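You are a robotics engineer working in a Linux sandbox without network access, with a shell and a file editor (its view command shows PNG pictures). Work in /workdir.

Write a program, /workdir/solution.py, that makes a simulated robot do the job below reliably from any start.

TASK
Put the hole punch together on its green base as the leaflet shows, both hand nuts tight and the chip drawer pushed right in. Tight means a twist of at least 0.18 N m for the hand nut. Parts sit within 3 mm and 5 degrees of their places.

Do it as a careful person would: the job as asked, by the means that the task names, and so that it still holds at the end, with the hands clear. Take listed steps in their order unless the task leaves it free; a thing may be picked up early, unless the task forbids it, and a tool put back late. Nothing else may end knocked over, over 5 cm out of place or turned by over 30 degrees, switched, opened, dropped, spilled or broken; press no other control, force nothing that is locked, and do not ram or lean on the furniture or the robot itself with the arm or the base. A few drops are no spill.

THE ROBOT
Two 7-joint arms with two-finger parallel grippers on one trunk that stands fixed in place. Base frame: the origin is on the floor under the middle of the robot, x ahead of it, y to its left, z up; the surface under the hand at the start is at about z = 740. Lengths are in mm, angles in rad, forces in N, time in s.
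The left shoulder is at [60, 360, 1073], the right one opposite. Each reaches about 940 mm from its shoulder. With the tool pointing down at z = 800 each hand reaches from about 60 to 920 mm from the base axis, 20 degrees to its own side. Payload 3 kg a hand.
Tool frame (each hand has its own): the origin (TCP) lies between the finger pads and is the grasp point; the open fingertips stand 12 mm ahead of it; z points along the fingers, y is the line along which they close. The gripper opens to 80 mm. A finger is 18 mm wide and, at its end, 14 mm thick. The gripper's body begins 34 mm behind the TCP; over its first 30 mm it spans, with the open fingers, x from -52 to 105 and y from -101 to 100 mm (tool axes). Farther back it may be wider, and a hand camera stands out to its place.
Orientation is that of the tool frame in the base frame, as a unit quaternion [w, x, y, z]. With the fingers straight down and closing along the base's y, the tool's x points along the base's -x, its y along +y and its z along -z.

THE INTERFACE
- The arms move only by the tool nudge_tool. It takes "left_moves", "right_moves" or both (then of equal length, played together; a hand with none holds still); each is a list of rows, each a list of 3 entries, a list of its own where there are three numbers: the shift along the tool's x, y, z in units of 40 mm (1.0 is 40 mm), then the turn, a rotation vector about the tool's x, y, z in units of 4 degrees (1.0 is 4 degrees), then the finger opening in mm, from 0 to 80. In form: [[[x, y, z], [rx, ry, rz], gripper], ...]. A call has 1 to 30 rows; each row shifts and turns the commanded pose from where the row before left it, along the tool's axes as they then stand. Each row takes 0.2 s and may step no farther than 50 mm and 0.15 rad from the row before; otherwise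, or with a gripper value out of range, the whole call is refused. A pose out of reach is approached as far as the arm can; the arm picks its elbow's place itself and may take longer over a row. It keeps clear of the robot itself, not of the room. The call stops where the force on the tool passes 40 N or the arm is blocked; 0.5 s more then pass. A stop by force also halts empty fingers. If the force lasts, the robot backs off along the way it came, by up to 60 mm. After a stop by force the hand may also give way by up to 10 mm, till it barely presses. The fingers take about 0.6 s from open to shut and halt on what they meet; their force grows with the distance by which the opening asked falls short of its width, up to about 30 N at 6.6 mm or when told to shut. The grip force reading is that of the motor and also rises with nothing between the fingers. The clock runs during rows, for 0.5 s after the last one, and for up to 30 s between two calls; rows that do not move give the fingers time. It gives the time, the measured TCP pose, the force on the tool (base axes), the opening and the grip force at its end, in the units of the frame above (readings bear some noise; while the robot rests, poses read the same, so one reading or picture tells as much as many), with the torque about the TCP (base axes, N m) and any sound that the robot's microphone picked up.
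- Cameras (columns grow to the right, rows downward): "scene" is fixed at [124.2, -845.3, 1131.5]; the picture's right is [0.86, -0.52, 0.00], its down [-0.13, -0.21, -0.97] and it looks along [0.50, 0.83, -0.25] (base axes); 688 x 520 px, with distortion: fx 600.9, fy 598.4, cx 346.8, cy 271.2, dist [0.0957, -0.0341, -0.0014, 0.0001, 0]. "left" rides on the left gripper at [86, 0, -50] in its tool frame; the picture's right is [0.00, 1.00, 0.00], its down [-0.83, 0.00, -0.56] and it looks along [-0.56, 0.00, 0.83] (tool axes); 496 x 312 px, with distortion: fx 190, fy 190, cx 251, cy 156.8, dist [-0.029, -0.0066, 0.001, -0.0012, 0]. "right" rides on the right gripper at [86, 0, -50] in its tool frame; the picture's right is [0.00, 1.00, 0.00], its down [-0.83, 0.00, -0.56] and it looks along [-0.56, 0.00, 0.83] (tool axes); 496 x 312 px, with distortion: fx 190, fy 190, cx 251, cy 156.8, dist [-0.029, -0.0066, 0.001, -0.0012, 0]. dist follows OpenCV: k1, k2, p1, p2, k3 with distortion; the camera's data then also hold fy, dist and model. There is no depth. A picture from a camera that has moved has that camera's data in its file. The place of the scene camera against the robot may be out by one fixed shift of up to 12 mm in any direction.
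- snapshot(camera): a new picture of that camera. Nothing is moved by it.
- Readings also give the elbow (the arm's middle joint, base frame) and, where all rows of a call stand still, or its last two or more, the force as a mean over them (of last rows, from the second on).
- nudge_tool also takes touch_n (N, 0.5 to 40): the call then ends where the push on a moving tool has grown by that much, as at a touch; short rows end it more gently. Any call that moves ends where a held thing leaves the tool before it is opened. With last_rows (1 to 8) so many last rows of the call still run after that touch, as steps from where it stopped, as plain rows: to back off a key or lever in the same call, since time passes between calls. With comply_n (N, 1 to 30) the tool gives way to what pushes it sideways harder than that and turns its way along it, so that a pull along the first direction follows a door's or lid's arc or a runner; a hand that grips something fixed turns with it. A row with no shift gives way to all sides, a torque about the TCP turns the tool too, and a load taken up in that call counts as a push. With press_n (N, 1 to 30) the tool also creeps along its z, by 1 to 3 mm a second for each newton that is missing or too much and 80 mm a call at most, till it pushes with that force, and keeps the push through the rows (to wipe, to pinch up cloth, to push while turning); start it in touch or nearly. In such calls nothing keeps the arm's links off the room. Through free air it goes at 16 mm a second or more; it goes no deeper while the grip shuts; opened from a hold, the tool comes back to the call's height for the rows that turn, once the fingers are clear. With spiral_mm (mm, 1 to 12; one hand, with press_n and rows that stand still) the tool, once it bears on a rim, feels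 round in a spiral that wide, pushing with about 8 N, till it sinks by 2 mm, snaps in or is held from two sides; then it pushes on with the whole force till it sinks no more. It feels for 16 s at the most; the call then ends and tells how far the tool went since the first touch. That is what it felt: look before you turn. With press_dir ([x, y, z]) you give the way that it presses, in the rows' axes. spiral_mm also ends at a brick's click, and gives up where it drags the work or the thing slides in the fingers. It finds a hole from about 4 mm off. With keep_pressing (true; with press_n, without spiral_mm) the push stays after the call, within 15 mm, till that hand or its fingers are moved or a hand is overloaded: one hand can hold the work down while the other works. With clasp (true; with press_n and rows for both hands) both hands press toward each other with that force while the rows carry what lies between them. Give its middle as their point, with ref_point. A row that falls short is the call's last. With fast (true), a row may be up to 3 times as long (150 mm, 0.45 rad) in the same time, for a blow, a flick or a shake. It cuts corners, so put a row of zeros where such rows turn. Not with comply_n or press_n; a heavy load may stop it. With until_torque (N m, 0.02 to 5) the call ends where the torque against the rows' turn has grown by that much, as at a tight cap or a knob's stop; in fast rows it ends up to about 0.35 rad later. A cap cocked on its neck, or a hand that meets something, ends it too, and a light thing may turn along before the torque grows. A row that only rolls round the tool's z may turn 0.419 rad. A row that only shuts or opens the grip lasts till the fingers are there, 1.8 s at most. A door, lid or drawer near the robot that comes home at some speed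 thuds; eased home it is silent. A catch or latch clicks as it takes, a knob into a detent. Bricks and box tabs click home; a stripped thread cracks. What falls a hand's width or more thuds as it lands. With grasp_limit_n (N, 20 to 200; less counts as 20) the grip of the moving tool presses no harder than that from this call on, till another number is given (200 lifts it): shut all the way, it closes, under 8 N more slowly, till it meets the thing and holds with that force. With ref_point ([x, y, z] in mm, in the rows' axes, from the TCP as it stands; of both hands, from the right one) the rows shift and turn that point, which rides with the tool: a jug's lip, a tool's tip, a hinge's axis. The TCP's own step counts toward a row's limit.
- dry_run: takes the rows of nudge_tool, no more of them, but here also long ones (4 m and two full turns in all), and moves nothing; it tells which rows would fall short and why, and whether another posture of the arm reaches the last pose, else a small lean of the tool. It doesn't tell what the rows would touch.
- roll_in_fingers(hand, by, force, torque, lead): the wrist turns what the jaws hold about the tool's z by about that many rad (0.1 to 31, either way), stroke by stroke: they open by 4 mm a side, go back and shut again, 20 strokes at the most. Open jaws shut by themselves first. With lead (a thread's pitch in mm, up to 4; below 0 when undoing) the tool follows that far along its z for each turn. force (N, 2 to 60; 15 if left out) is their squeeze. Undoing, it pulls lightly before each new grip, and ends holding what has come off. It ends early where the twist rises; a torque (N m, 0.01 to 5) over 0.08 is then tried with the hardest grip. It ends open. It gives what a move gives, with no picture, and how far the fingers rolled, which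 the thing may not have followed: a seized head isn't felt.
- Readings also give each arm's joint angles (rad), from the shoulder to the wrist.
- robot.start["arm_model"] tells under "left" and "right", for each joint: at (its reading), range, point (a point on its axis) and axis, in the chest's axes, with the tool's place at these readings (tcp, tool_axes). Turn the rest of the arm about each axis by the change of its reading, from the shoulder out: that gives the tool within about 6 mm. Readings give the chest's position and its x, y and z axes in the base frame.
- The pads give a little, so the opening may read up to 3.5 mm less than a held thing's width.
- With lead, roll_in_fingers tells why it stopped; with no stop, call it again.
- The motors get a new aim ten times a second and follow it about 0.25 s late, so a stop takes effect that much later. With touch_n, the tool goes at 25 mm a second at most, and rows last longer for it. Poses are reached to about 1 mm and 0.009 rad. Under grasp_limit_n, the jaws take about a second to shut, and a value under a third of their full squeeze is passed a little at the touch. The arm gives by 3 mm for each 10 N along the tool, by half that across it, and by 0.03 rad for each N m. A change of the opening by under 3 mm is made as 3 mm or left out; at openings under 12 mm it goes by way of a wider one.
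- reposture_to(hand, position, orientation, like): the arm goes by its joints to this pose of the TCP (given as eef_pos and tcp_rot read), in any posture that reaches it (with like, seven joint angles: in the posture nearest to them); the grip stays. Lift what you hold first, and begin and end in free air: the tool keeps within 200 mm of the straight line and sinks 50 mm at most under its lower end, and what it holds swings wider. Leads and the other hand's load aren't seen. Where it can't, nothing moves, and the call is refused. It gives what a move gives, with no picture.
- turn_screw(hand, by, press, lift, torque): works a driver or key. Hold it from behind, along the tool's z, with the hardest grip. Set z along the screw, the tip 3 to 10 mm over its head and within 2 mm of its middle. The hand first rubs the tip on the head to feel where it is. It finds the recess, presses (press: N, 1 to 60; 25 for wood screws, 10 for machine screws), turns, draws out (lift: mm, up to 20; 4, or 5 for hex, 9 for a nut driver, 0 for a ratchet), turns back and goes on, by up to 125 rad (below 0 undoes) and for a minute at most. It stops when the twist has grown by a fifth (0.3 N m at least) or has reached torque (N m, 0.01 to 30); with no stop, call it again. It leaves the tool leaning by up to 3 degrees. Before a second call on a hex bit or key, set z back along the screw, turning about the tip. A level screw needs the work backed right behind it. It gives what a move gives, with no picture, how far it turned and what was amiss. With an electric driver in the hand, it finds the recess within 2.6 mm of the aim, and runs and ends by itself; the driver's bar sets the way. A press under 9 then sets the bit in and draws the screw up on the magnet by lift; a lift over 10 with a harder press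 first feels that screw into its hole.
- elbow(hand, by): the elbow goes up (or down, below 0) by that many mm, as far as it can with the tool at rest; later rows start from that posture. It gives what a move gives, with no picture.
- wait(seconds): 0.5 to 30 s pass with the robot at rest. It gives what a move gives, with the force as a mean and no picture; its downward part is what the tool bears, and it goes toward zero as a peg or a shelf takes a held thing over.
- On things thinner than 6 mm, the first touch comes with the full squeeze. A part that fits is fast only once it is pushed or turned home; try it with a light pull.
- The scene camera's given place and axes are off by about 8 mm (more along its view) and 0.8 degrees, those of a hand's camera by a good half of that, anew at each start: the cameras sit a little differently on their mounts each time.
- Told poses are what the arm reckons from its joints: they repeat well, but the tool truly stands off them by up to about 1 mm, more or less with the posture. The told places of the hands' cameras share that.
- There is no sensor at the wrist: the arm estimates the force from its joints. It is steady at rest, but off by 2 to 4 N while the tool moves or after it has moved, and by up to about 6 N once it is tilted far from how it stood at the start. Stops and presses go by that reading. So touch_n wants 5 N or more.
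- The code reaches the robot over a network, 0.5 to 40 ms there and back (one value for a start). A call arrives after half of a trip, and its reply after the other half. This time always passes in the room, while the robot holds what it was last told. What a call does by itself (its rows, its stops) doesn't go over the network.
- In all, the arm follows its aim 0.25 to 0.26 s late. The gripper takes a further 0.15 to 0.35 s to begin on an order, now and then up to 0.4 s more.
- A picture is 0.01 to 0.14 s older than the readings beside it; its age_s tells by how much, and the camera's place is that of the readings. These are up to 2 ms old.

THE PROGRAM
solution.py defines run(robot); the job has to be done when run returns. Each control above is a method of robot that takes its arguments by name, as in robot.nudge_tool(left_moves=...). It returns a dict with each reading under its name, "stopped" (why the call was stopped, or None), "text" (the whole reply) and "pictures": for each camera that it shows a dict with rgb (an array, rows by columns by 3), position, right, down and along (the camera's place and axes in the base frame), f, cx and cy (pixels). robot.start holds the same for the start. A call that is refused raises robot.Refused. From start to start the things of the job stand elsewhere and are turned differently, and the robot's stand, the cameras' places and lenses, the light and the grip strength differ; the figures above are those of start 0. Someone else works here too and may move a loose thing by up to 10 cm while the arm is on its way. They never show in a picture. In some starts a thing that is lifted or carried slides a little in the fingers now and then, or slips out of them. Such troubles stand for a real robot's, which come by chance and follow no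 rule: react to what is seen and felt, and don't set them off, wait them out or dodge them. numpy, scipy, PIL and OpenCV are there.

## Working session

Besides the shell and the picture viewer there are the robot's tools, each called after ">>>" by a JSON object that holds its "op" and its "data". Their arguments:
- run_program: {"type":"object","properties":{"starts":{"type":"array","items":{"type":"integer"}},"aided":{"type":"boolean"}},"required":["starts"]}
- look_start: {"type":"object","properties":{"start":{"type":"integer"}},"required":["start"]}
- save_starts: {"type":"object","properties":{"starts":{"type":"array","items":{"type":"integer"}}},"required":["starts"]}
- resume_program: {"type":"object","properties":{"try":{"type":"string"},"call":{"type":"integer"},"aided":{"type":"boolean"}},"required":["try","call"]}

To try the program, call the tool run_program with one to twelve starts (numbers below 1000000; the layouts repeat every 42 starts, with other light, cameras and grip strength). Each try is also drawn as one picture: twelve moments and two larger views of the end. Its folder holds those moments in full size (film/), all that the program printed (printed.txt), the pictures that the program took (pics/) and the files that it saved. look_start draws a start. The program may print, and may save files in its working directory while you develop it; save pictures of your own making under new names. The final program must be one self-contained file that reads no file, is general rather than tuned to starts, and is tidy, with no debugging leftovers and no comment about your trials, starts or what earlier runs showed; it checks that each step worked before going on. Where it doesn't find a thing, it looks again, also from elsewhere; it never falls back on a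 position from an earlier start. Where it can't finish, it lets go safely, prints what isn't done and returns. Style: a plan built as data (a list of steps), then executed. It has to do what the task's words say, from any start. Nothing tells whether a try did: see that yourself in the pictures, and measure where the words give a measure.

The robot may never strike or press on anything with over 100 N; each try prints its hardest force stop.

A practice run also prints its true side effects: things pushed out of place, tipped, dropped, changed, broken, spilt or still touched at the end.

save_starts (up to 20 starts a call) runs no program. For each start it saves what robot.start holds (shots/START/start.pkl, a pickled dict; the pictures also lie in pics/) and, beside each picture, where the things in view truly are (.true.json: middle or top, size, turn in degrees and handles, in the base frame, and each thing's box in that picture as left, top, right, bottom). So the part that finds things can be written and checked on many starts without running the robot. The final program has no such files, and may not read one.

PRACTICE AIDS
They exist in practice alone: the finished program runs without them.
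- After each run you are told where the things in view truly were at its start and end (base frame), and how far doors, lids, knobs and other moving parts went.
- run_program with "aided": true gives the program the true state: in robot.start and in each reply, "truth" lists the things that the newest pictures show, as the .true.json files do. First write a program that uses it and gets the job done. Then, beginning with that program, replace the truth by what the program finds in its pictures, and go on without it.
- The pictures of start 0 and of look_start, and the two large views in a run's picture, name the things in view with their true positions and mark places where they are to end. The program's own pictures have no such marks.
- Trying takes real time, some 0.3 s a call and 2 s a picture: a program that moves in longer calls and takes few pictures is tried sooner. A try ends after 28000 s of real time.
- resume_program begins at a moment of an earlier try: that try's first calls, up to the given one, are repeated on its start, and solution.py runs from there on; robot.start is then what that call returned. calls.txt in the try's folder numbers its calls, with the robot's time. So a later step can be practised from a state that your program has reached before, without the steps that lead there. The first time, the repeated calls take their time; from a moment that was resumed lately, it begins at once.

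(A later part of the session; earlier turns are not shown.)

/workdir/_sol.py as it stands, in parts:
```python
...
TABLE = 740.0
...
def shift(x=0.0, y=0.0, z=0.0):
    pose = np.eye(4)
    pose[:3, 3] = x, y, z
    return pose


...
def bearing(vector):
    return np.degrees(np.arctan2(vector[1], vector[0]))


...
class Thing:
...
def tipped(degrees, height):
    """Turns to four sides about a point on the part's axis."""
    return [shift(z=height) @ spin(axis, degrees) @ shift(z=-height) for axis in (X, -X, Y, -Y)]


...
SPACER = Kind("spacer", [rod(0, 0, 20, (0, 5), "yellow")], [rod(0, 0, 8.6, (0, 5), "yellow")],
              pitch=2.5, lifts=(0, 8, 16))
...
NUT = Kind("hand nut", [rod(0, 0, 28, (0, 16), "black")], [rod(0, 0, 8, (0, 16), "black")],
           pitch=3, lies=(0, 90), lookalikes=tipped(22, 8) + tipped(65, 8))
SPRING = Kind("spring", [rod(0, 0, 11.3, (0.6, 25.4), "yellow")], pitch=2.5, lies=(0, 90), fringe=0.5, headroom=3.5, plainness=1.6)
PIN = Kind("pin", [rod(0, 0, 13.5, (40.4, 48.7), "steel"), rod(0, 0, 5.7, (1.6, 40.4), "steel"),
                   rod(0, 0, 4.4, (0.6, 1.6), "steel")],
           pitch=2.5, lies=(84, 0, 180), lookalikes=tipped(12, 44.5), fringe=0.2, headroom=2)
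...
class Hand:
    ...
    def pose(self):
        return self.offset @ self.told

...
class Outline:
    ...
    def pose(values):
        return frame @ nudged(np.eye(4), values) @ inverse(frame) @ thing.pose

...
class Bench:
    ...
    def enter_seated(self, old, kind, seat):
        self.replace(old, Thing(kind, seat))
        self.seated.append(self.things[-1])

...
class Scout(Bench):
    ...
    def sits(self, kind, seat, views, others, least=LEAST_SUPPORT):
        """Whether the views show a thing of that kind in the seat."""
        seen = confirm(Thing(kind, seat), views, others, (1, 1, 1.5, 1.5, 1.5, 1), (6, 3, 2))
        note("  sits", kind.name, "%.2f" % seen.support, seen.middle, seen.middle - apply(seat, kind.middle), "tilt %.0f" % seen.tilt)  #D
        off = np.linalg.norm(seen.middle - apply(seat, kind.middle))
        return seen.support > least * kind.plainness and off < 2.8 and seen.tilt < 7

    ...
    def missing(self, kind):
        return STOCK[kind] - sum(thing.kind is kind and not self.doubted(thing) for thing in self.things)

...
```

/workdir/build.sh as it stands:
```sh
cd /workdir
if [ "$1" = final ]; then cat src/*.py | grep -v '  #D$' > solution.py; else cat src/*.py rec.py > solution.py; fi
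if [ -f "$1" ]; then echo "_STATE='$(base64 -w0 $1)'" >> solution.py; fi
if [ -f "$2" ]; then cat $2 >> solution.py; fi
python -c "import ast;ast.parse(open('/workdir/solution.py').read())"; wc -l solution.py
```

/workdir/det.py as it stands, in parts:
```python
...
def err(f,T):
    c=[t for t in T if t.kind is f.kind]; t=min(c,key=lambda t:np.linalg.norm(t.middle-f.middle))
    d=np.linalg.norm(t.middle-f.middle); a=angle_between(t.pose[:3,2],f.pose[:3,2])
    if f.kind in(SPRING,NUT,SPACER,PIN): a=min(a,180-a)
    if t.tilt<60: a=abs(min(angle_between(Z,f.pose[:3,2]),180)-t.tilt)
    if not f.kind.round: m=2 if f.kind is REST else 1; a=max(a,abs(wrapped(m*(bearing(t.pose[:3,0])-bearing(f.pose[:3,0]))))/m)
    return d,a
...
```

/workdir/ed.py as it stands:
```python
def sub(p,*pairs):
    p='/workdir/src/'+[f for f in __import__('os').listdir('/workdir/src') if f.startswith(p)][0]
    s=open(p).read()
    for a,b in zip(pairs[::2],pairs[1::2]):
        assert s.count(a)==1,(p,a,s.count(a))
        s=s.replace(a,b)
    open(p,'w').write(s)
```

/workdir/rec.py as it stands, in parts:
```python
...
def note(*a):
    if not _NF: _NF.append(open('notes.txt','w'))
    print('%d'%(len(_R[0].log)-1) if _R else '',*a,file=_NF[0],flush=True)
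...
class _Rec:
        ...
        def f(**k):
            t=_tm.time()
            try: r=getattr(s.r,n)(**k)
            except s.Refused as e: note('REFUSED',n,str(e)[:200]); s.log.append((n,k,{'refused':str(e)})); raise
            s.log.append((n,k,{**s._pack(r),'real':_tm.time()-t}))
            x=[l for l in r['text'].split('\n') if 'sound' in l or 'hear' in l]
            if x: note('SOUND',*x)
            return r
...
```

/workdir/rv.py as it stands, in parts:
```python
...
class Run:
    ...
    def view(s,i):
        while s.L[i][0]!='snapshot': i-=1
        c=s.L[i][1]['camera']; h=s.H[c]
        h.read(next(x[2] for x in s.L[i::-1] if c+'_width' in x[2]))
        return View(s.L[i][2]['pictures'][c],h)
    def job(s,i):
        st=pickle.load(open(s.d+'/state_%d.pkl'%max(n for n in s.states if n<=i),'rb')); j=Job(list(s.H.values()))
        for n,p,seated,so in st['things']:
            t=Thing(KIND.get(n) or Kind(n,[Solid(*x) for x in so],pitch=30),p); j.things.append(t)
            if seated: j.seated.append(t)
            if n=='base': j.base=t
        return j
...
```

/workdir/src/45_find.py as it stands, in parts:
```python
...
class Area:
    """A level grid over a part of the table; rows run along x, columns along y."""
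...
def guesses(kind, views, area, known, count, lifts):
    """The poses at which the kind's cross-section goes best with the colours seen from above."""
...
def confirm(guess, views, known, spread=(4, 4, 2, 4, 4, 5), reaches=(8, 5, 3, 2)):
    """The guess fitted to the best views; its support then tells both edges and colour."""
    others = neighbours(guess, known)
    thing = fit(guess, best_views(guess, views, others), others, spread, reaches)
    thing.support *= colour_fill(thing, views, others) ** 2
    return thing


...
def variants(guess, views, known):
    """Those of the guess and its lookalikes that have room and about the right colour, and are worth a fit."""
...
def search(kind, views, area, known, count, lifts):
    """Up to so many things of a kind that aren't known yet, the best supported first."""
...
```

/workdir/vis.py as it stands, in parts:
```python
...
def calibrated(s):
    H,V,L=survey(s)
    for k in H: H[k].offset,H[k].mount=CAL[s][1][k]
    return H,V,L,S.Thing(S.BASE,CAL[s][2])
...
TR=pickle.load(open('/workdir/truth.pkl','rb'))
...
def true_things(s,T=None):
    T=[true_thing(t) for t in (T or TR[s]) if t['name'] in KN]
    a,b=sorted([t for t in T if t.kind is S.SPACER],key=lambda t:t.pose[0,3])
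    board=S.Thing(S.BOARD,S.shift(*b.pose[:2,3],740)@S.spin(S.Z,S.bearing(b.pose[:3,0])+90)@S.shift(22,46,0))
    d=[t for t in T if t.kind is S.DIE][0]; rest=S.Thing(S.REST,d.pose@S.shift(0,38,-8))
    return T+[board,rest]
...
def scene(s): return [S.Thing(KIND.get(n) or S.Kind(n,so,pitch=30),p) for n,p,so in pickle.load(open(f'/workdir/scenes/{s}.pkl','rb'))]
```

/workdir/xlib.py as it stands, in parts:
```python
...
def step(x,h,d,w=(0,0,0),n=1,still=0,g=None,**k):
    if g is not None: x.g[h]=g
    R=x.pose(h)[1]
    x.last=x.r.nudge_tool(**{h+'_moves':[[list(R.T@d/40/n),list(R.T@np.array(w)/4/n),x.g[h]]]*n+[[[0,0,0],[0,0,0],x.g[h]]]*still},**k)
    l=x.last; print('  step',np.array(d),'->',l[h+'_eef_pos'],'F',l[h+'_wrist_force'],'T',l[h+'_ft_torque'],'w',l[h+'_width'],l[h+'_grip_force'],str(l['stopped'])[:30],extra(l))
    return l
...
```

```bash
cd /workdir && export OMP_NUM_THREADS=1 OPENBLAS_NUM_THREADS=1 && python - <<'E'
from ed import sub
sub('45','else (0.35, None)','else (0.35, 5)')
sub('15','lookalikes=tipped(22, 8) + tipped(65, 8))','lookalikes=tipped(22, 8))')
sub('70','''        """Takes note of parts that sit in seats thought to be free."""
''','''        """Takes note of parts that sit in seats thought to be free, or that stand there on the rim of their hole."""
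''','''                self.enter_seated(there, step.kind, seat)

    def nearest_hand''','''                self.enter_seated(there, step.kind, seat)
            elif step.rim and self.missing(step.kind) > 0:
                on_rim = shift(z=step.mouth - step.rim) @ seat
                self.things += [Thing(step.kind, on_rim)] * bool(self.sits(step.kind, on_rim, views, self.things))

    def nearest_hand''')
E
sh build.sh; cat > t18.py <<'E'
from rv import *
r=Run('038_start140'); np.set_printoptions(precision=2)
for calls,p,yaw in (((55,57,59),[432,-167,754],-34),((75,77),[331,19,754],-90),((91,93),[331,19,754],-90),((128,130),[331,19,754],-90),((36,38,40),[482,-136,748],0)):
    j=r.job(59); known=[t for t in j.things if t.kind is not NUT]
    F=search(NUT,[r.view(i) for i in calls],Area(np.array(p)-100,np.array(p)+100),known,1,NUT.lifts)
    print(p,yaw,[(f.middle,round(f.support,2),round(f.tilt),round(bearing(f.pose[:3,2])+90)) for f in F])
E
python t18.py; cat > det3.py <<'E'
from det import *
def nut(s):
    H,V,L,b=calibrated(s); T=true_things(s); known=[t for t in scene(s) if t.kind not in (NUT,SPACER,SPRING,PIN)]; c=b.pose[:3,3]; area=Area(c-[330,570,0],c+[300,560,0])
    F=search(NUT,V,area,known,2,NUT.lifts)
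    return s,[(round(f.support,2),*np.round(err(f,T)).tolist()) for f in F]
if __name__=='__main__':
    from multiprocessing import Pool
    cv2.setNumThreads(1)
    R=Pool(2).map(nut,range(42),1)
    print([(s,f) for s,F in R for f in F if f[1]>3 or f[2]>8 or f[0]<0.2], [s for s,F in R if len(F)<2])
E
time python det3.py
```

```text
1994 solution.py
[432, -167, 754] -34 [(array([ 431.93, -167.22,  753.99]), np.float64(0.44), 90, 147)]
[331, 19, 754] -90 [(array([330.8 ,  18.79, 754.02]), np.float64(0.43), 90, 88)]
[331, 19, 754] -90 [(array([330.35,  20.19, 753.99]), np.float64(0.19), 90, 92)]
[331, 19, 754] -90 [(array([330.06,  20.69, 753.99]), np.float64(0.19), 90, 91)]
[482, -136, 748] 0 [(array([ 481.46, -136.46,  747.97]), np.float64(0.39), 0, 86)]
[(2, (np.float64(0.36), 1.0, 28.0)), (25, (np.float64(0.33), 0.0, 21.0)), (29, (np.float64(0.21), 3.0, 90.0)), (33, (np.float64(0.27), 2.0, 22.0)), (36, (np.float64(0.43), 1.0, 28.0)), (37, (np.float64(0.19), 0.0, 0.0)), (38, (np.float64(0.32), 1.0, 22.0))] []
real	3m25.106s
user	6m34.987s
sys	0m3.237s
```

```bash
cd /workdir && export OMP_NUM_THREADS=1 OPENBLAS_NUM_THREADS=1 && grep -E "hand nut" runs/033_start29/notes.txt | head -8 | cut -c1-170; cat > t19.py <<'E'
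from det import *
for s in (29,2,36):
    print([(t['centre'],t['tilt']) for t in TR[s] if t['name']=='hand nut'])
s=29
H,V,L,b=calibrated(s); known=[t for t in scene(s) if t.kind not in (NUT,SPACER,SPRING,PIN)]; c=b.pose[:3,3]; area=Area(c-[330,570,0],c+[300,560,0])
for g in guesses(NUT,V,area,known,11,NUT.lifts):
    print(g.middle,round(g.tilt),[(round(v.tilt),round(c.support,2),round(c.tilt)) for v in variants(g,V,known) for c in [confirm(v,V,known)]])
print([(f.middle,round(f.support,2),round(f.tilt)) for f in search(NUT,V,area,known,2,NUT.lifts)])
E
python t19.py | sed 's/np.float64//g'
```

```text
34   found hand nut 2 (0, 8) (array([ 716., -292.,  756.]), 0.31) (array([ 654., -292.,  756.]), 0.27)
97   refit hand nut 0.33 [ 715.9 -291.7  756. ] [-0.1  0.3  0.1] tilt 0
97   refit hand nut 0.25 [ 653.9 -291.7  756. ] [0.  0.3 0.1] tilt 0
132 STEP start a hand nut on each stud
132 MOVE hand nut fit right [ 715.9 -291.7  756. ] -> [591.9  27.7 804. ] w 30 42.0 42.0 cost 0 0 0
136   refit hand nut 0.29 [ 716.7 -292.   756. ] [ 0.8 -0.3  0. ] tilt 0
148   sits hand nut 0.32 [592.5  28.4 812.5] [0.6 0.7 0.5] tilt 1
148 MOVE hand nut fit right [ 653.9 -291.7  756. ] -> [ 591.7 -128.3  804. ] w 30 42.0 42.0 cost 0 0 0
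[([654.0, -292.0, 756.0], 0), ([716.0, -292.0, 756.0], 0)]
[([698.0, -272.0, 754.0], 29), ([804.0, -226.0, 748.0], 0)]
[([732.0, -203.0, 756.0], 0), ([803.0, -217.0, 754.0], 27)]
[ 653.3  -294.54  756.  ] 0 [(22, (0.19), 5), (22, (0.2), 6), (0, (0.22), 2), (22, (0.13), 20), (22, (0.19), 6)]
[ 715.3  -294.54  756.  ] 0 [(22, (0.23), 5), (22, (0.24), 6), (0, (0.27), 1), (22, (0.23), 5), (22, (0.25), 4)]
[ 653.3  -290.54  748.  ] 0 []
[ 717.3  -290.54  748.  ] 0 [(22, (0.18), 19), (0, (0.24), 1), (22, (0.21), 11)]
[ 653.3  -296.54  762.  ] 90 [(90, (0.1), 92), (112, (0.09), 117), (90, (0.08), 89), (68, (0.08), 71), (90, (0.09), 88)]
[ 653.3  -292.54  754.  ] 90 []
[ 715.3  -298.54  762.  ] 90 [(90, (0.11), 93), (112, (0.15), 109), (68, (0.08), 66), (90, (0.12), 90), (90, (0.13), 91)]
[517.3  501.46 754.  ] 90 [(68, (0.05), 71), (112, (0.07), 110), (90, (0.03), 88), (90, (0.04), 89), (90, (0.06), 90)]
[ 715.3  -288.54  754.  ] 90 [(68, (0.16), 71), (90, (0.21), 82), (90, (0.16), 91), (90, (0.28), 99), (112, (0.24), 117)]
[749.3  343.46 754.  ] 90 [(112, (0.04), 114), (90, (0.03), 91), (90, (0.03), 92), (90, (0.02), 92), (68, (0.03), 68)]
[519.3  501.46 762.  ] 90 [(90, (0.03), 91), (68, (0.03), 68), (112, (0.03), 112), (90, (0.04), 89), (90, (0.03), 89)]
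[(array([ 715.6 , -293.56,  754.04]), (0.21), 90), (array([ 653.6 , -292.57,  755.96]), (0.2), 0)]
```

```bash
cd /workdir && export OMP_NUM_THREADS=1 OPENBLAS_NUM_THREADS=1 && python - <<'E'
from ed import sub
sub('45','''    """The thing's support, lessened where it would reach into the table.
''','''    """The thing's support, lessened where it would reach into the table or be a nut on its rim.
''','''    support = thing.support * (0.6 if points[:, 2].min() < TABLE - 3.5 else 1)
''','''    unlikely = points[:, 2].min() < TABLE - 3.5 or thing.kind is NUT and thing.tilt > 45
    support = thing.support * (0.6 if unlikely else 1)
''')
sub('80','''        except (Unfinished, robot.Refused) as trouble:
            note("UNFINISHED", trouble)  #D
''','''        except Exception as trouble:
            note("UNFINISHED", trouble, _tb.format_exc())  #D
''')
sub('00','from dataclasses import dataclass, field','from dataclasses import dataclass')
E
sh build.sh; python t18.py; python t19.py | tail -1; timeout 500 python pl.py 0 5 14 17 20 23
```

```text
1995 solution.py
[432, -167, 754] -34 [(array([ 431.93, -167.22,  753.99]), np.float64(0.27), 90, 147)]
[331, 19, 754] -90 [(array([330.8 ,  18.79, 754.02]), np.float64(0.26), 90, 88)]
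[331, 19, 754] -90 [(array([328.84,  20.74, 748.01]), np.float64(0.07), 0, 251)]
[331, 19, 754] -90 [(array([328.13,  21.05, 748.01]), np.float64(0.07), 0, 6)]
[482, -136, 748] 0 [(array([ 481.46, -136.46,  747.97]), np.float64(0.39), 0, 86)]
[(array([ 715.53, -292.93,  755.91]), np.float64(0.26), 0), (array([ 653.6 , -292.57,  755.96]), np.float64(0.2), 0)]
0; 23s; eL9 pin(3+0+0); eL11 pin(7+0+0); STUCK hand nut [151. 120.  14.]; pin(1+0+7)
5; 34s; eL12 spr(2+1+0); eL6 pin(3+0+0); eL50 pin(3+1+0); F12 spr(0+1+0)
14; 20s; eL12 spr(2+1+0); eL12 spr(1+1+0); eL17 pin(3+0+0)
17; 33s; eF14 pin(0+0+0); eL14 pin(0+0+0); eL14 pin(0+0+0); STUCK hand nut [262.  22.  16.]; L12 spr(2+0+0); pin(1+1+4)
20; 29s; eL9 pin(5+1+0); eL50 pin(4+1+0); eF14 pin(0+0+0); L14 pin(0+0+0)
23; 33s; eL51 pin(4+1+0); F14 pin(0+0+0); pin(1+0+6)
```

```bash
cd /workdir && export OMP_NUM_THREADS=1 OPENBLAS_NUM_THREADS=1 && cp -r src src_bak10 && (nice -n 19 python det.py > det.out 2>&1 &)
```

```text
(no output)
```

>>> {"op": "run_program", "data": {"starts": [143,144,145,146,147,148,149,150,151,152]}}

```text
start 143: the program ran to its end; ended at 1264 s after 571 calls; force stops 0; side effects: none; picture: runs/039_start143/film.png
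truly, at the start (base frame, mm): die plate middle [573.0, 261.0, 751.0], turned -15.0 degrees; guide block middle [681.0, 317.0, 781.0], turned 163.0 degrees; brass spacer middle [564.0, -161.0, 758.0], turned -90.0 degrees; brass spacer middle [608.0, -161.0, 758.0], turned -90.0 degrees; return spring middle [571.0, 155.0, 753.0], turned 40.0 degrees; punch pin middle [505.0, 91.0, 745.0], turned 161.0 degrees; return spring middle [435.0, 96.0, 753.0], turned 89.0 degrees; punch pin middle [704.0, -151.0, 751.0], turned 100.0 degrees; return spring middle [556.0, 44.0, 753.0], turned -18.0 degrees; punch pin middle [826.0, -207.0, 745.0], turned -36.0 degrees; return spring middle [508.0, -176.0, 753.0], turned 132.0 degrees; punch pin middle [410.0, -31.0, 745.0], turned 177.0 degrees; press bar middle [730.0, 121.0, 759.0], turned -77.0 degrees; chip drawer middle [642.0, -329.0, 748.0], turned 91.0 degrees; hand nut middle [652.0, -161.0, 756.0], turned -90.0 degrees; hand nut middle [716.0, 12.0, 748.0], turned 104.0 degrees
truly, at the end (base frame, mm): die plate middle [630.0, 101.0, 771.0], turned -90.0 degrees; guide block middle [630.0, 100.0, 814.0], turned -90.0 degrees; brass spacer middle [642.0, 178.0, 776.0], turned 179.0 degrees; return spring middle [620.0, 147.0, 806.0], turned 165.0 degrees; punch pin middle [620.0, 147.0, 803.0], turned -15.0 degrees; return spring middle [620.0, 116.0, 806.0], turned 135.0 degrees; punch pin middle [620.0, 115.0, 803.0], turned -180.0 degrees; return spring middle [620.0, 84.0, 806.0], turned 131.0 degrees; punch pin middle [620.0, 52.0, 803.0], turned -149.0 degrees; return spring middle [620.0, 52.0, 806.0], turned 163.0 degrees; punch pin middle [620.0, 84.0, 803.0], turned -15.0 degrees; press bar middle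 [627.0, 99.0, 847.0], turned -90.0 degrees; chip drawer middle [608.0, 100.0, 750.0], turned -90.0 degrees; hand nut middle [642.0, 178.0, 805.0], turned -73.0 degrees; hand nut middle [642.0, 22.0, 805.0], turned 44.0 degrees; type galley middle [615.0, 525.0, 744.0], turned -90.0 degrees

start 144: the program ran to its end; ended at 1142 s after 520 calls; force stops 0; side effects: none; picture: runs/039_start144/film.png
truly, at the start (base frame, mm): die plate middle [558.0, 222.0, 751.0], turned -1.0 degrees; guide block middle [560.0, 298.0, 783.0], turned -1.0 degrees; brass spacer middle [465.0, -233.0, 758.0], turned -94.0 degrees; brass spacer middle [509.0, -235.0, 758.0], turned -94.0 degrees; return spring middle [700.0, -147.0, 753.0], turned -171.0 degrees; punch pin middle [618.0, -181.0, 753.0], turned 146.0 degrees; return spring middle [684.0, -31.0, 753.0], turned -10.0 degrees; punch pin middle [632.0, -82.0, 745.0], turned -63.0 degrees; return spring middle [460.0, -169.0, 761.0], turned -150.0 degrees; punch pin middle [759.0, -341.0, 745.0], turned 76.0 degrees; return spring middle [541.0, -72.0, 753.0], turned -125.0 degrees; punch pin middle [489.0, -280.0, 749.0], turned 172.0 degrees; press bar middle [675.0, 60.0, 759.0], turned -75.0 degrees; chip drawer middle [580.0, -328.0, 748.0], turned 0.0 degrees; hand nut middle [553.0, -238.0, 756.0], turned -94.0 degrees; hand nut middle [749.0, -238.0, 748.0], turned 152.0 degrees
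truly, at the end (base frame, mm): die plate middle [580.0, 50.0, 771.0], turned -90.0 degrees; guide block middle [580.0, 49.0, 814.0], turned -90.0 degrees; return spring middle [570.0, 66.0, 806.0], turned 97.0 degrees; punch pin middle [570.0, 97.0, 804.0], turned 167.0 degrees; return spring middle [570.0, 34.0, 806.0], turned 24.0 degrees; punch pin middle [570.0, 2.0, 803.0], turned 166.0 degrees; return spring middle [570.0, 2.0, 806.0], turned -141.0 degrees; punch pin middle [570.0, 33.0, 803.0], turned 17.0 degrees; return spring middle [570.0, 98.0, 806.0], turned 6.0 degrees; punch pin middle [570.0, 66.0, 803.0], turned -179.0 degrees; press bar middle [577.0, 49.0, 847.0], turned -90.0 degrees; chip drawer middle [558.0, 49.0, 750.0], turned -90.0 degrees; hand nut middle [592.0, 128.0, 805.0], turned -144.0 degrees; hand nut middle [592.0, -28.0, 805.0], turned 127.0 degrees; brass letter middle [485.0, 505.0, 760.0], turned -88.0 degrees; brass letter middle [485.0, 445.0, 760.0], turned -90.0 degrees

start 145: the program ran to its end; ended at 1215 s after 537 calls; force stops 0; side effects: none; picture: runs/039_start145/film.png
truly, at the start (base frame, mm): die plate middle [697.0, 234.0, 751.0], turned -5.0 degrees; guide block middle [693.0, 318.0, 783.0], turned 160.0 degrees; brass spacer middle [629.0, -223.0, 758.0], turned -89.0 degrees; brass spacer middle [673.0, -223.0, 758.0], turned -89.0 degrees; return spring middle [536.0, -94.0, 753.0], turned 148.0 degrees; punch pin middle [803.0, -2.0, 745.0], turned 96.0 degrees; return spring middle [811.0, -287.0, 753.0], turned -62.0 degrees; punch pin middle [782.0, -69.0, 745.0], turned 153.0 degrees; return spring middle [643.0, -70.0, 753.0], turned -78.0 degrees; punch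 pin middle [495.0, -14.0, 745.0], turned 6.0 degrees; return spring middle [584.0, 143.0, 753.0], turned -40.0 degrees; punch pin middle [582.0, 21.0, 745.0], turned -177.0 degrees; press bar middle [777.0, 112.0, 759.0], turned -106.0 degrees; chip drawer middle [512.0, -402.0, 748.0], turned -19.0 degrees; hand nut middle [657.0, -294.0, 748.0], turned -61.0 degrees; hand nut middle [862.0, -255.0, 748.0], turned -169.0 degrees
truly, at the end (base frame, mm): die plate middle [680.0, 50.0, 771.0], turned -90.0 degrees; guide block middle [680.0, 51.0, 814.0], turned -90.0 degrees; brass spacer middle [692.0, -29.0, 776.0], turned -97.0 degrees; return spring middle [670.0, 3.0, 806.0], turned 8.0 degrees; punch pin middle [671.0, 67.0, 803.0], turned 180.0 degrees; return spring middle [670.0, 34.0, 806.0], turned -64.0 degrees; punch pin middle [669.0, 34.0, 803.0], turned 44.0 degrees; return spring middle [671.0, 98.0, 806.0], turned -39.0 degrees; punch pin middle [670.0, 2.0, 804.0], turned -120.0 degrees; return spring middle [670.0, 67.0, 806.0], turned -9.0 degrees; punch pin middle [670.0, 98.0, 803.0], turned 52.0 degrees; press bar middle [677.0, 50.0, 847.0], turned -90.0 degrees; chip drawer middle [658.0, 50.0, 750.0], turned -90.0 degrees; hand nut middle [692.0, -28.0, 805.0], turned -47.0 degrees; hand nut middle [692.0, 128.0, 805.0], turned -138.0 degrees; brass letter middle [585.0, 505.0, 760.0], turned -88.0 degrees

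start 146: the program ran to its end; ended at 1376 s after 613 calls; force stops 0; side effects: none; picture: runs/039_start146/film.png
truly, at the start (base frame, mm): die plate middle [592.0, 303.0, 751.0], turned -12.0 degrees; guide block middle [681.0, 406.0, 781.0], turned -172.0 degrees; brass spacer middle [560.0, -118.0, 758.0], turned -98.0 degrees; brass spacer middle [604.0, -124.0, 758.0], turned -98.0 degrees; return spring middle [475.0, -182.0, 753.0], turned 175.0 degrees; punch pin middle [656.0, 230.0, 745.0], turned 83.0 degrees; return spring middle [586.0, 46.0, 753.0], turned -169.0 degrees; punch pin middle [730.0, 297.0, 745.0], turned -28.0 degrees; return spring middle [784.0, -218.0, 753.0], turned -116.0 degrees; punch pin middle [578.0, 136.0, 745.0], turned -120.0 degrees; return spring middle [606.0, 209.0, 753.0], turned 63.0 degrees; punch pin middle [735.0, 188.0, 745.0], turned 168.0 degrees; press bar middle [791.0, 116.0, 759.0], turned -91.0 degrees; chip drawer middle [730.0, -326.0, 748.0], turned -3.0 degrees; hand nut middle [648.0, -130.0, 756.0], turned -98.0 degrees; hand nut middle [782.0, -26.0, 748.0], turned -44.0 degrees
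truly, at the end (base frame, mm): die plate middle [680.0, 101.0, 771.0], turned -90.0 degrees; guide block middle [680.0, 101.0, 814.0], turned -90.0 degrees; return spring middle [670.0, 148.0, 806.0], turned 155.0 degrees; punch pin middle [670.0, 149.0, 803.0], turned 76.0 degrees; return spring middle [670.0, 85.0, 806.0], turned 162.0 degrees; punch pin middle [670.0, 53.0, 803.0], turned 125.0 degrees; return spring middle [670.0, 52.0, 806.0], turned -54.0 degrees; punch pin middle [670.0, 85.0, 803.0], turned 18.0 degrees; return spring middle [670.0, 116.0, 806.0], turned 106.0 degrees; punch pin middle [670.0, 117.0, 803.0], turned 179.0 degrees; press bar middle [677.0, 101.0, 847.0], turned -90.0 degrees; chip drawer middle [658.0, 101.0, 750.0], turned -90.0 degrees; hand nut middle [692.0, 22.0, 805.0], turned -71.0 degrees; hand nut middle [692.0, 178.0, 805.0], turned 88.0 degrees; brass letter middle [585.0, 495.0, 760.0], turned -90.0 degrees; brass letter middle [638.0, 495.0, 760.0], turned 2.0 degrees

start 147: the program ran to its end; ended at 1200 s after 540 calls; force stops 0; side effects: none; picture: runs/039_start147/film.png
truly, at the start (base frame, mm): die plate middle [562.0, 144.0, 751.0], turned -5.0 degrees; guide block middle [559.0, 238.0, 783.0], turned -165.0 degrees; brass spacer middle [514.0, -311.0, 758.0], turned -90.0 degrees; brass spacer middle [558.0, -311.0, 758.0], turned -90.0 degrees; return spring middle [435.0, -128.0, 753.0], turned 118.0 degrees; punch pin middle [729.0, -330.0, 745.0], turned -148.0 degrees; return spring middle [434.0, -180.0, 753.0], turned -112.0 degrees; punch pin middle [765.0, -392.0, 745.0], turned -136.0 degrees; return spring middle [687.0, 43.0, 753.0], turned -7.0 degrees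; punch pin middle [429.0, -284.0, 745.0], turned 31.0 degrees; return spring middle [575.0, -165.0, 753.0], turned -143.0 degrees; punch pin middle [372.0, -195.0, 745.0], turned 34.0 degrees; press bar middle [456.0, -54.0, 759.0], turned 153.0 degrees; chip drawer middle [638.0, -519.0, 748.0], turned -46.0 degrees; hand nut middle [661.0, -322.0, 756.0], turned 47.0 degrees; hand nut middle [704.0, -259.0, 748.0], turned 17.0 degrees
truly, at the end (base frame, mm): die plate middle [581.0, -50.0, 771.0], turned -90.0 degrees; guide block middle [580.0, -50.0, 814.0], turned -90.0 degrees; return spring middle [570.0, -66.0, 806.0], turned 39.0 degrees; punch pin middle [570.0, -66.0, 803.0], turned -6.0 degrees; return spring middle [569.0, -99.0, 806.0], turned -80.0 degrees; punch pin middle [570.0, -98.0, 803.0], turned 134.0 degrees; return spring middle [570.0, -35.0, 806.0], turned 22.0 degrees; punch pin middle [570.0, -34.0, 803.0], turned 179.0 degrees; return spring middle [570.0, -2.0, 806.0], turned 127.0 degrees; punch pin middle [570.0, -3.0, 803.0], turned 16.0 degrees; press bar middle [577.0, -50.0, 847.0], turned -90.0 degrees; chip drawer middle [558.0, -50.0, 750.0], turned -90.0 degrees; hand nut middle [592.0, -128.0, 805.0], turned 33.0 degrees; hand nut middle [592.0, 28.0, 805.0], turned -16.0 degrees; brass letter middle [485.0, 405.0, 760.0], turned -88.0 degrees; brass letter middle [485.0, 345.0, 760.0], turned -90.0 degrees

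start 148: the program ran to its end; ended at 1279 s after 562 calls; force stops 0; side effects: none; picture: runs/039_start148/film.png
truly, at the start (base frame, mm): die plate middle [475.0, 265.0, 751.0], turned -23.0 degrees; guide block middle [677.0, 370.0, 775.0], turned -170.0 degrees; brass spacer middle [514.0, -161.0, 758.0], turned -90.0 degrees; brass spacer middle [558.0, -161.0, 758.0], turned -90.0 degrees; return spring middle [724.0, -368.0, 753.0], turned 169.0 degrees; punch pin middle [498.0, -262.0, 745.0], turned 173.0 degrees; return spring middle [346.0, 32.0, 753.0], turned 63.0 degrees; punch pin middle [715.0, -76.0, 745.0], turned 81.0 degrees; return spring middle [369.0, -195.0, 753.0], turned 140.0 degrees; punch pin middle [648.0, 199.0, 745.0], turned -28.0 degrees; return spring middle [414.0, -151.0, 753.0], turned 38.0 degrees; punch pin middle [448.0, 51.0, 745.0], turned -30.0 degrees; press bar middle [671.0, 59.0, 759.0], turned -92.0 degrees; chip drawer middle [610.0, -268.0, 748.0], turned 171.0 degrees; hand nut middle [602.0, -161.0, 756.0], turned -90.0 degrees; hand nut middle [725.0, -187.0, 748.0], turned -38.0 degrees
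truly, at the end (base frame, mm): die plate middle [580.0, 100.0, 771.0], turned -90.0 degrees; guide block middle [580.0, 100.0, 814.0], turned -90.0 degrees; return spring middle [570.0, 83.0, 806.0], turned 69.0 degrees; punch pin middle [570.0, 51.0, 803.0], turned 164.0 degrees; return spring middle [570.0, 115.0, 806.0], turned 140.0 degrees; punch pin middle [570.0, 116.0, 803.0], turned -151.0 degrees; return spring middle [570.0, 147.0, 806.0], turned 157.0 degrees; punch pin middle [570.0, 84.0, 803.0], turned 16.0 degrees; return spring middle [570.0, 52.0, 806.0], turned -96.0 degrees; punch pin middle [570.0, 148.0, 803.0], turned 1.0 degrees; press bar middle [577.0, 100.0, 847.0], turned -90.0 degrees; chip drawer middle [558.0, 99.0, 750.0], turned -90.0 degrees; hand nut middle [592.0, 178.0, 805.0], turned -85.0 degrees; hand nut middle [592.0, 22.0, 805.0], turned -29.0 degrees; brass letter middle [538.0, 495.0, 760.0], turned 2.0 degrees; brass letter middle [592.0, 495.0, 760.0], turned -85.0 degrees

start 149: the program ran to its end; ended at 1078 s after 501 calls; force stops 0; side effects: none; picture: runs/039_start149/film.png
truly, at the start (base frame, mm): die plate middle [517.0, 213.0, 751.0], turned -13.0 degrees; guide block middle [579.0, 376.0, 775.0], turned 180.0 degrees; brass spacer middle [425.0, -197.0, 758.0], turned -98.0 degrees; brass spacer middle [469.0, -202.0, 758.0], turned -98.0 degrees; return spring middle [492.0, 141.0, 753.0], turned -178.0 degrees; punch pin middle [499.0, 0.0, 745.0], turned -87.0 degrees; return spring middle [647.0, 74.0, 753.0], turned -67.0 degrees; punch pin middle [425.0, 98.0, 745.0], turned -161.0 degrees; return spring middle [558.0, -153.0, 761.0], turned 77.0 degrees; punch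 pin middle [392.0, 19.0, 745.0], turned -125.0 degrees; return spring middle [493.0, -38.0, 753.0], turned -104.0 degrees; punch pin middle [491.0, -71.0, 745.0], turned -78.0 degrees; press bar middle [652.0, -20.0, 759.0], turned 89.0 degrees; chip drawer middle [554.0, -319.0, 748.0], turned -165.0 degrees; hand nut middle [513.0, -208.0, 756.0], turned -98.0 degrees; hand nut middle [703.0, -282.0, 748.0], turned 4.0 degrees
truly, at the end (base frame, mm): die plate middle [580.0, 50.0, 771.0], turned -90.0 degrees; guide block middle [580.0, 49.0, 814.0], turned -90.0 degrees; brass spacer middle [592.0, 128.0, 776.0], turned -99.0 degrees; return spring middle [570.0, 66.0, 806.0], turned -158.0 degrees; punch pin middle [570.0, 34.0, 803.0], turned 30.0 degrees; return spring middle [570.0, 97.0, 806.0], turned -127.0 degrees; punch pin middle [570.0, 97.0, 803.0], turned -17.0 degrees; return spring middle [570.0, 1.0, 806.0], turned 95.0 degrees; punch pin middle [570.0, 2.0, 803.0], turned 165.0 degrees; return spring middle [570.0, 34.0, 806.0], turned -113.0 degrees; punch pin middle [571.0, 66.0, 803.0], turned -45.0 degrees; press bar middle [576.0, 49.0, 847.0], turned -90.0 degrees; chip drawer middle [558.0, 51.0, 750.0], turned -90.0 degrees; hand nut middle [592.0, 128.0, 805.0], turned -115.0 degrees; hand nut middle [592.0, -28.0, 805.0], turned -23.0 degrees; brass letter middle [485.0, 505.0, 760.0], turned -88.0 degrees

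start 150: the program ran to its end; ended at 1471 s after 661 calls; force stops 0; side effects: none; picture: runs/039_start150/film.png
truly, at the start (base frame, mm): die plate middle [573.0, 326.0, 751.0], turned -5.0 degrees; guide block middle [616.0, 433.0, 782.0], turned 23.0 degrees; brass spacer middle [514.0, -111.0, 758.0], turned -90.0 degrees; brass spacer middle [558.0, -111.0, 758.0], turned -90.0 degrees; return spring middle [379.0, 59.0, 753.0], turned 57.0 degrees; punch pin middle [630.0, 24.0, 745.0], turned -75.0 degrees; return spring middle [793.0, -255.0, 753.0], turned -12.0 degrees; punch pin middle [660.0, 91.0, 745.0], turned -155.0 degrees; return spring middle [685.0, 98.0, 753.0], turned 171.0 degrees; punch pin middle [548.0, 262.0, 764.0], turned 131.0 degrees; return spring middle [727.0, 123.0, 753.0], turned 103.0 degrees; punch pin middle [341.0, -11.0, 745.0], turned 76.0 degrees; press bar middle [453.0, 172.0, 759.0], turned 94.0 degrees; chip drawer middle [449.0, -226.0, 748.0], turned 23.0 degrees; hand nut middle [566.0, -167.0, 748.0], turned -97.0 degrees; hand nut middle [746.0, 61.0, 748.0], turned -122.0 degrees
truly, at the end (base frame, mm): die plate middle [581.0, 149.0, 771.0], turned -90.0 degrees; guide block middle [580.0, 150.0, 814.0], turned -90.0 degrees; return spring middle [570.0, 197.0, 806.0], turned 55.0 degrees; punch pin middle [571.0, 198.0, 803.0], turned -175.0 degrees; return spring middle [570.0, 102.0, 806.0], turned 55.0 degrees; punch pin middle [570.0, 166.0, 803.0], turned -60.0 degrees; return spring middle [571.0, 134.0, 806.0], turned -95.0 degrees; punch pin middle [570.0, 102.0, 803.0], turned -61.0 degrees; return spring middle [570.0, 166.0, 806.0], turned -112.0 degrees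; punch pin middle [571.0, 134.0, 803.0], turned 56.0 degrees; press bar middle [577.0, 151.0, 847.0], turned -90.0 degrees; chip drawer middle [558.0, 150.0, 750.0], turned -90.0 degrees; hand nut middle [592.0, 72.0, 805.0], turned -151.0 degrees; hand nut middle [592.0, 228.0, 805.0], turned 52.0 degrees; brass letter middle [485.0, 545.0, 760.0], turned -90.0 degrees; brass letter middle [485.0, 605.0, 760.0], turned -88.0 degrees

start 151: the program ran to its end; ended at 1769 s after 732 calls; force stops 0; side effects: w punch nut0 on the floor; picture: runs/039_start151/film.png
truly, at the start (base frame, mm): die plate middle [517.0, 102.0, 751.0], turned 10.0 degrees; guide block middle [725.0, 245.0, 779.0], turned -37.0 degrees; brass spacer middle [564.0, -311.0, 758.0], turned -90.0 degrees; brass spacer middle [608.0, -311.0, 758.0], turned -90.0 degrees; return spring middle [441.0, -130.0, 753.0], turned 34.0 degrees; punch pin middle [782.0, -410.0, 745.0], turned 165.0 degrees; return spring middle [772.0, -195.0, 753.0], turned 163.0 degrees; punch pin middle [479.0, -65.0, 745.0], turned 48.0 degrees; return spring middle [861.0, -337.0, 753.0], turned 147.0 degrees; punch pin middle [675.0, 89.0, 745.0], turned -130.0 degrees; return spring middle [527.0, -237.0, 746.0], turned 89.0 degrees; punch pin middle [506.0, 22.0, 745.0], turned 107.0 degrees; press bar middle [735.0, -68.0, 759.0], turned 90.0 degrees; chip drawer middle [637.0, -488.0, 748.0], turned -4.0 degrees; hand nut middle [568.0, -358.0, 748.0], turned 70.0 degrees; hand nut middle [729.0, -294.0, 752.0], turned -95.0 degrees
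truly, at the end (base frame, mm): die plate middle [630.0, -50.0, 771.0], turned -90.0 degrees; guide block middle [629.0, -50.0, 814.0], turned -90.0 degrees; brass spacer middle [642.0, 28.0, 777.0], turned -59.0 degrees; return spring middle [441.0, -130.0, 753.0], turned 34.0 degrees; punch pin middle [782.0, -410.0, 745.0], turned 165.0 degrees; return spring middle [772.0, -195.0, 753.0], turned 163.0 degrees; punch pin middle [505.0, -50.0, 745.0], turned -58.0 degrees; return spring middle [861.0, -337.0, 753.0], turned 147.0 degrees; punch pin middle [675.0, 89.0, 745.0], turned -130.0 degrees; return spring middle [527.0, -237.0, 746.0], turned 89.0 degrees; punch pin middle [432.0, 29.0, 745.0], turned 35.0 degrees; press bar middle [735.0, -68.0, 759.0], turned 90.0 degrees; chip drawer middle [637.0, -488.0, 748.0], turned -4.0 degrees; hand nut middle [642.0, 28.0, 812.0], turned -48.0 degrees; brass letter middle [535.0, 405.0, 760.0], turned -88.0 degrees; brass letter middle [535.0, 345.0, 760.0], turned -90.0 degrees
Not done, because no hand nut was found in a place where it can be taken: start a hand nut on each stud; turn both hand nuts tight; stand a spring in each counterbore; put a pin through each spring; slip the press bar over the posts; start the chip drawer in its slot; push the chip drawer right in

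start 152: the program ran to its end; ended at 938 s after 410 calls; force stops 0; side effects: none; picture: runs/039_start152/film.png
truly, at the start (base frame, mm): die plate middle [574.0, 218.0, 751.0], turned 24.0 degrees; guide block middle [486.0, 267.0, 783.0], turned -168.0 degrees; brass spacer middle [514.0, -261.0, 758.0], turned -90.0 degrees; brass spacer middle [558.0, -261.0, 758.0], turned -90.0 degrees; return spring middle [702.0, -370.0, 753.0], turned -152.0 degrees; punch pin middle [507.0, 61.0, 745.0], turned 172.0 degrees; return spring middle [727.0, -47.0, 753.0], turned -42.0 degrees; punch pin middle [430.0, -241.0, 745.0], turned 18.0 degrees; return spring middle [399.0, -165.0, 753.0], turned -66.0 degrees; punch pin middle [673.0, -104.0, 745.0], turned -52.0 degrees; return spring middle [497.0, -362.0, 753.0], turned -15.0 degrees; punch pin middle [726.0, -189.0, 745.0], turned -22.0 degrees; press bar middle [663.0, 15.0, 759.0], turned -88.0 degrees; chip drawer middle [603.0, -365.0, 748.0], turned 2.0 degrees; hand nut middle [602.0, -261.0, 756.0], turned -90.0 degrees; hand nut middle [793.0, -271.0, 748.0], turned 70.0 degrees
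truly, at the end (base frame, mm): die plate middle [591.0, 178.0, 748.0], turned 24.0 degrees; guide block middle [486.0, 267.0, 783.0], turned -168.0 degrees; brass spacer middle [514.0, -261.0, 758.0], turned -90.0 degrees; brass spacer middle [558.0, -261.0, 758.0], turned -90.0 degrees; return spring middle [702.0, -370.0, 753.0], turned -152.0 degrees; punch pin middle [507.0, 61.0, 745.0], turned 172.0 degrees; return spring middle [727.0, -47.0, 753.0], turned -42.0 degrees; punch pin middle [430.0, -241.0, 745.0], turned 18.0 degrees; return spring middle [399.0, -165.0, 753.0], turned -66.0 degrees; punch pin middle [673.0, -104.0, 745.0], turned -52.0 degrees; return spring middle [497.0, -362.0, 753.0], turned -15.0 degrees; punch pin middle [726.0, -189.0, 745.0], turned -22.0 degrees; press bar middle [663.0, 15.0, 759.0], turned -88.0 degrees; chip drawer middle [603.0, -365.0, 748.0], turned 2.0 degrees; hand nut middle [602.0, -261.0, 756.0], turned -90.0 degrees; hand nut middle [793.0, -271.0, 748.0], turned 70.0 degrees
Not done, because no die plate was found in a place where it can be taken: lay the die plate over the studs; drop a spacer on each stud; move parts away that the punch would shut in; set the guide block on the spacers; start a hand nut on each stud; turn both hand nuts tight; stand a spring in each counterbore; put a pin through each spring; slip the press bar over the posts; start the chip drawer in its slot; push the chip drawer right in
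```

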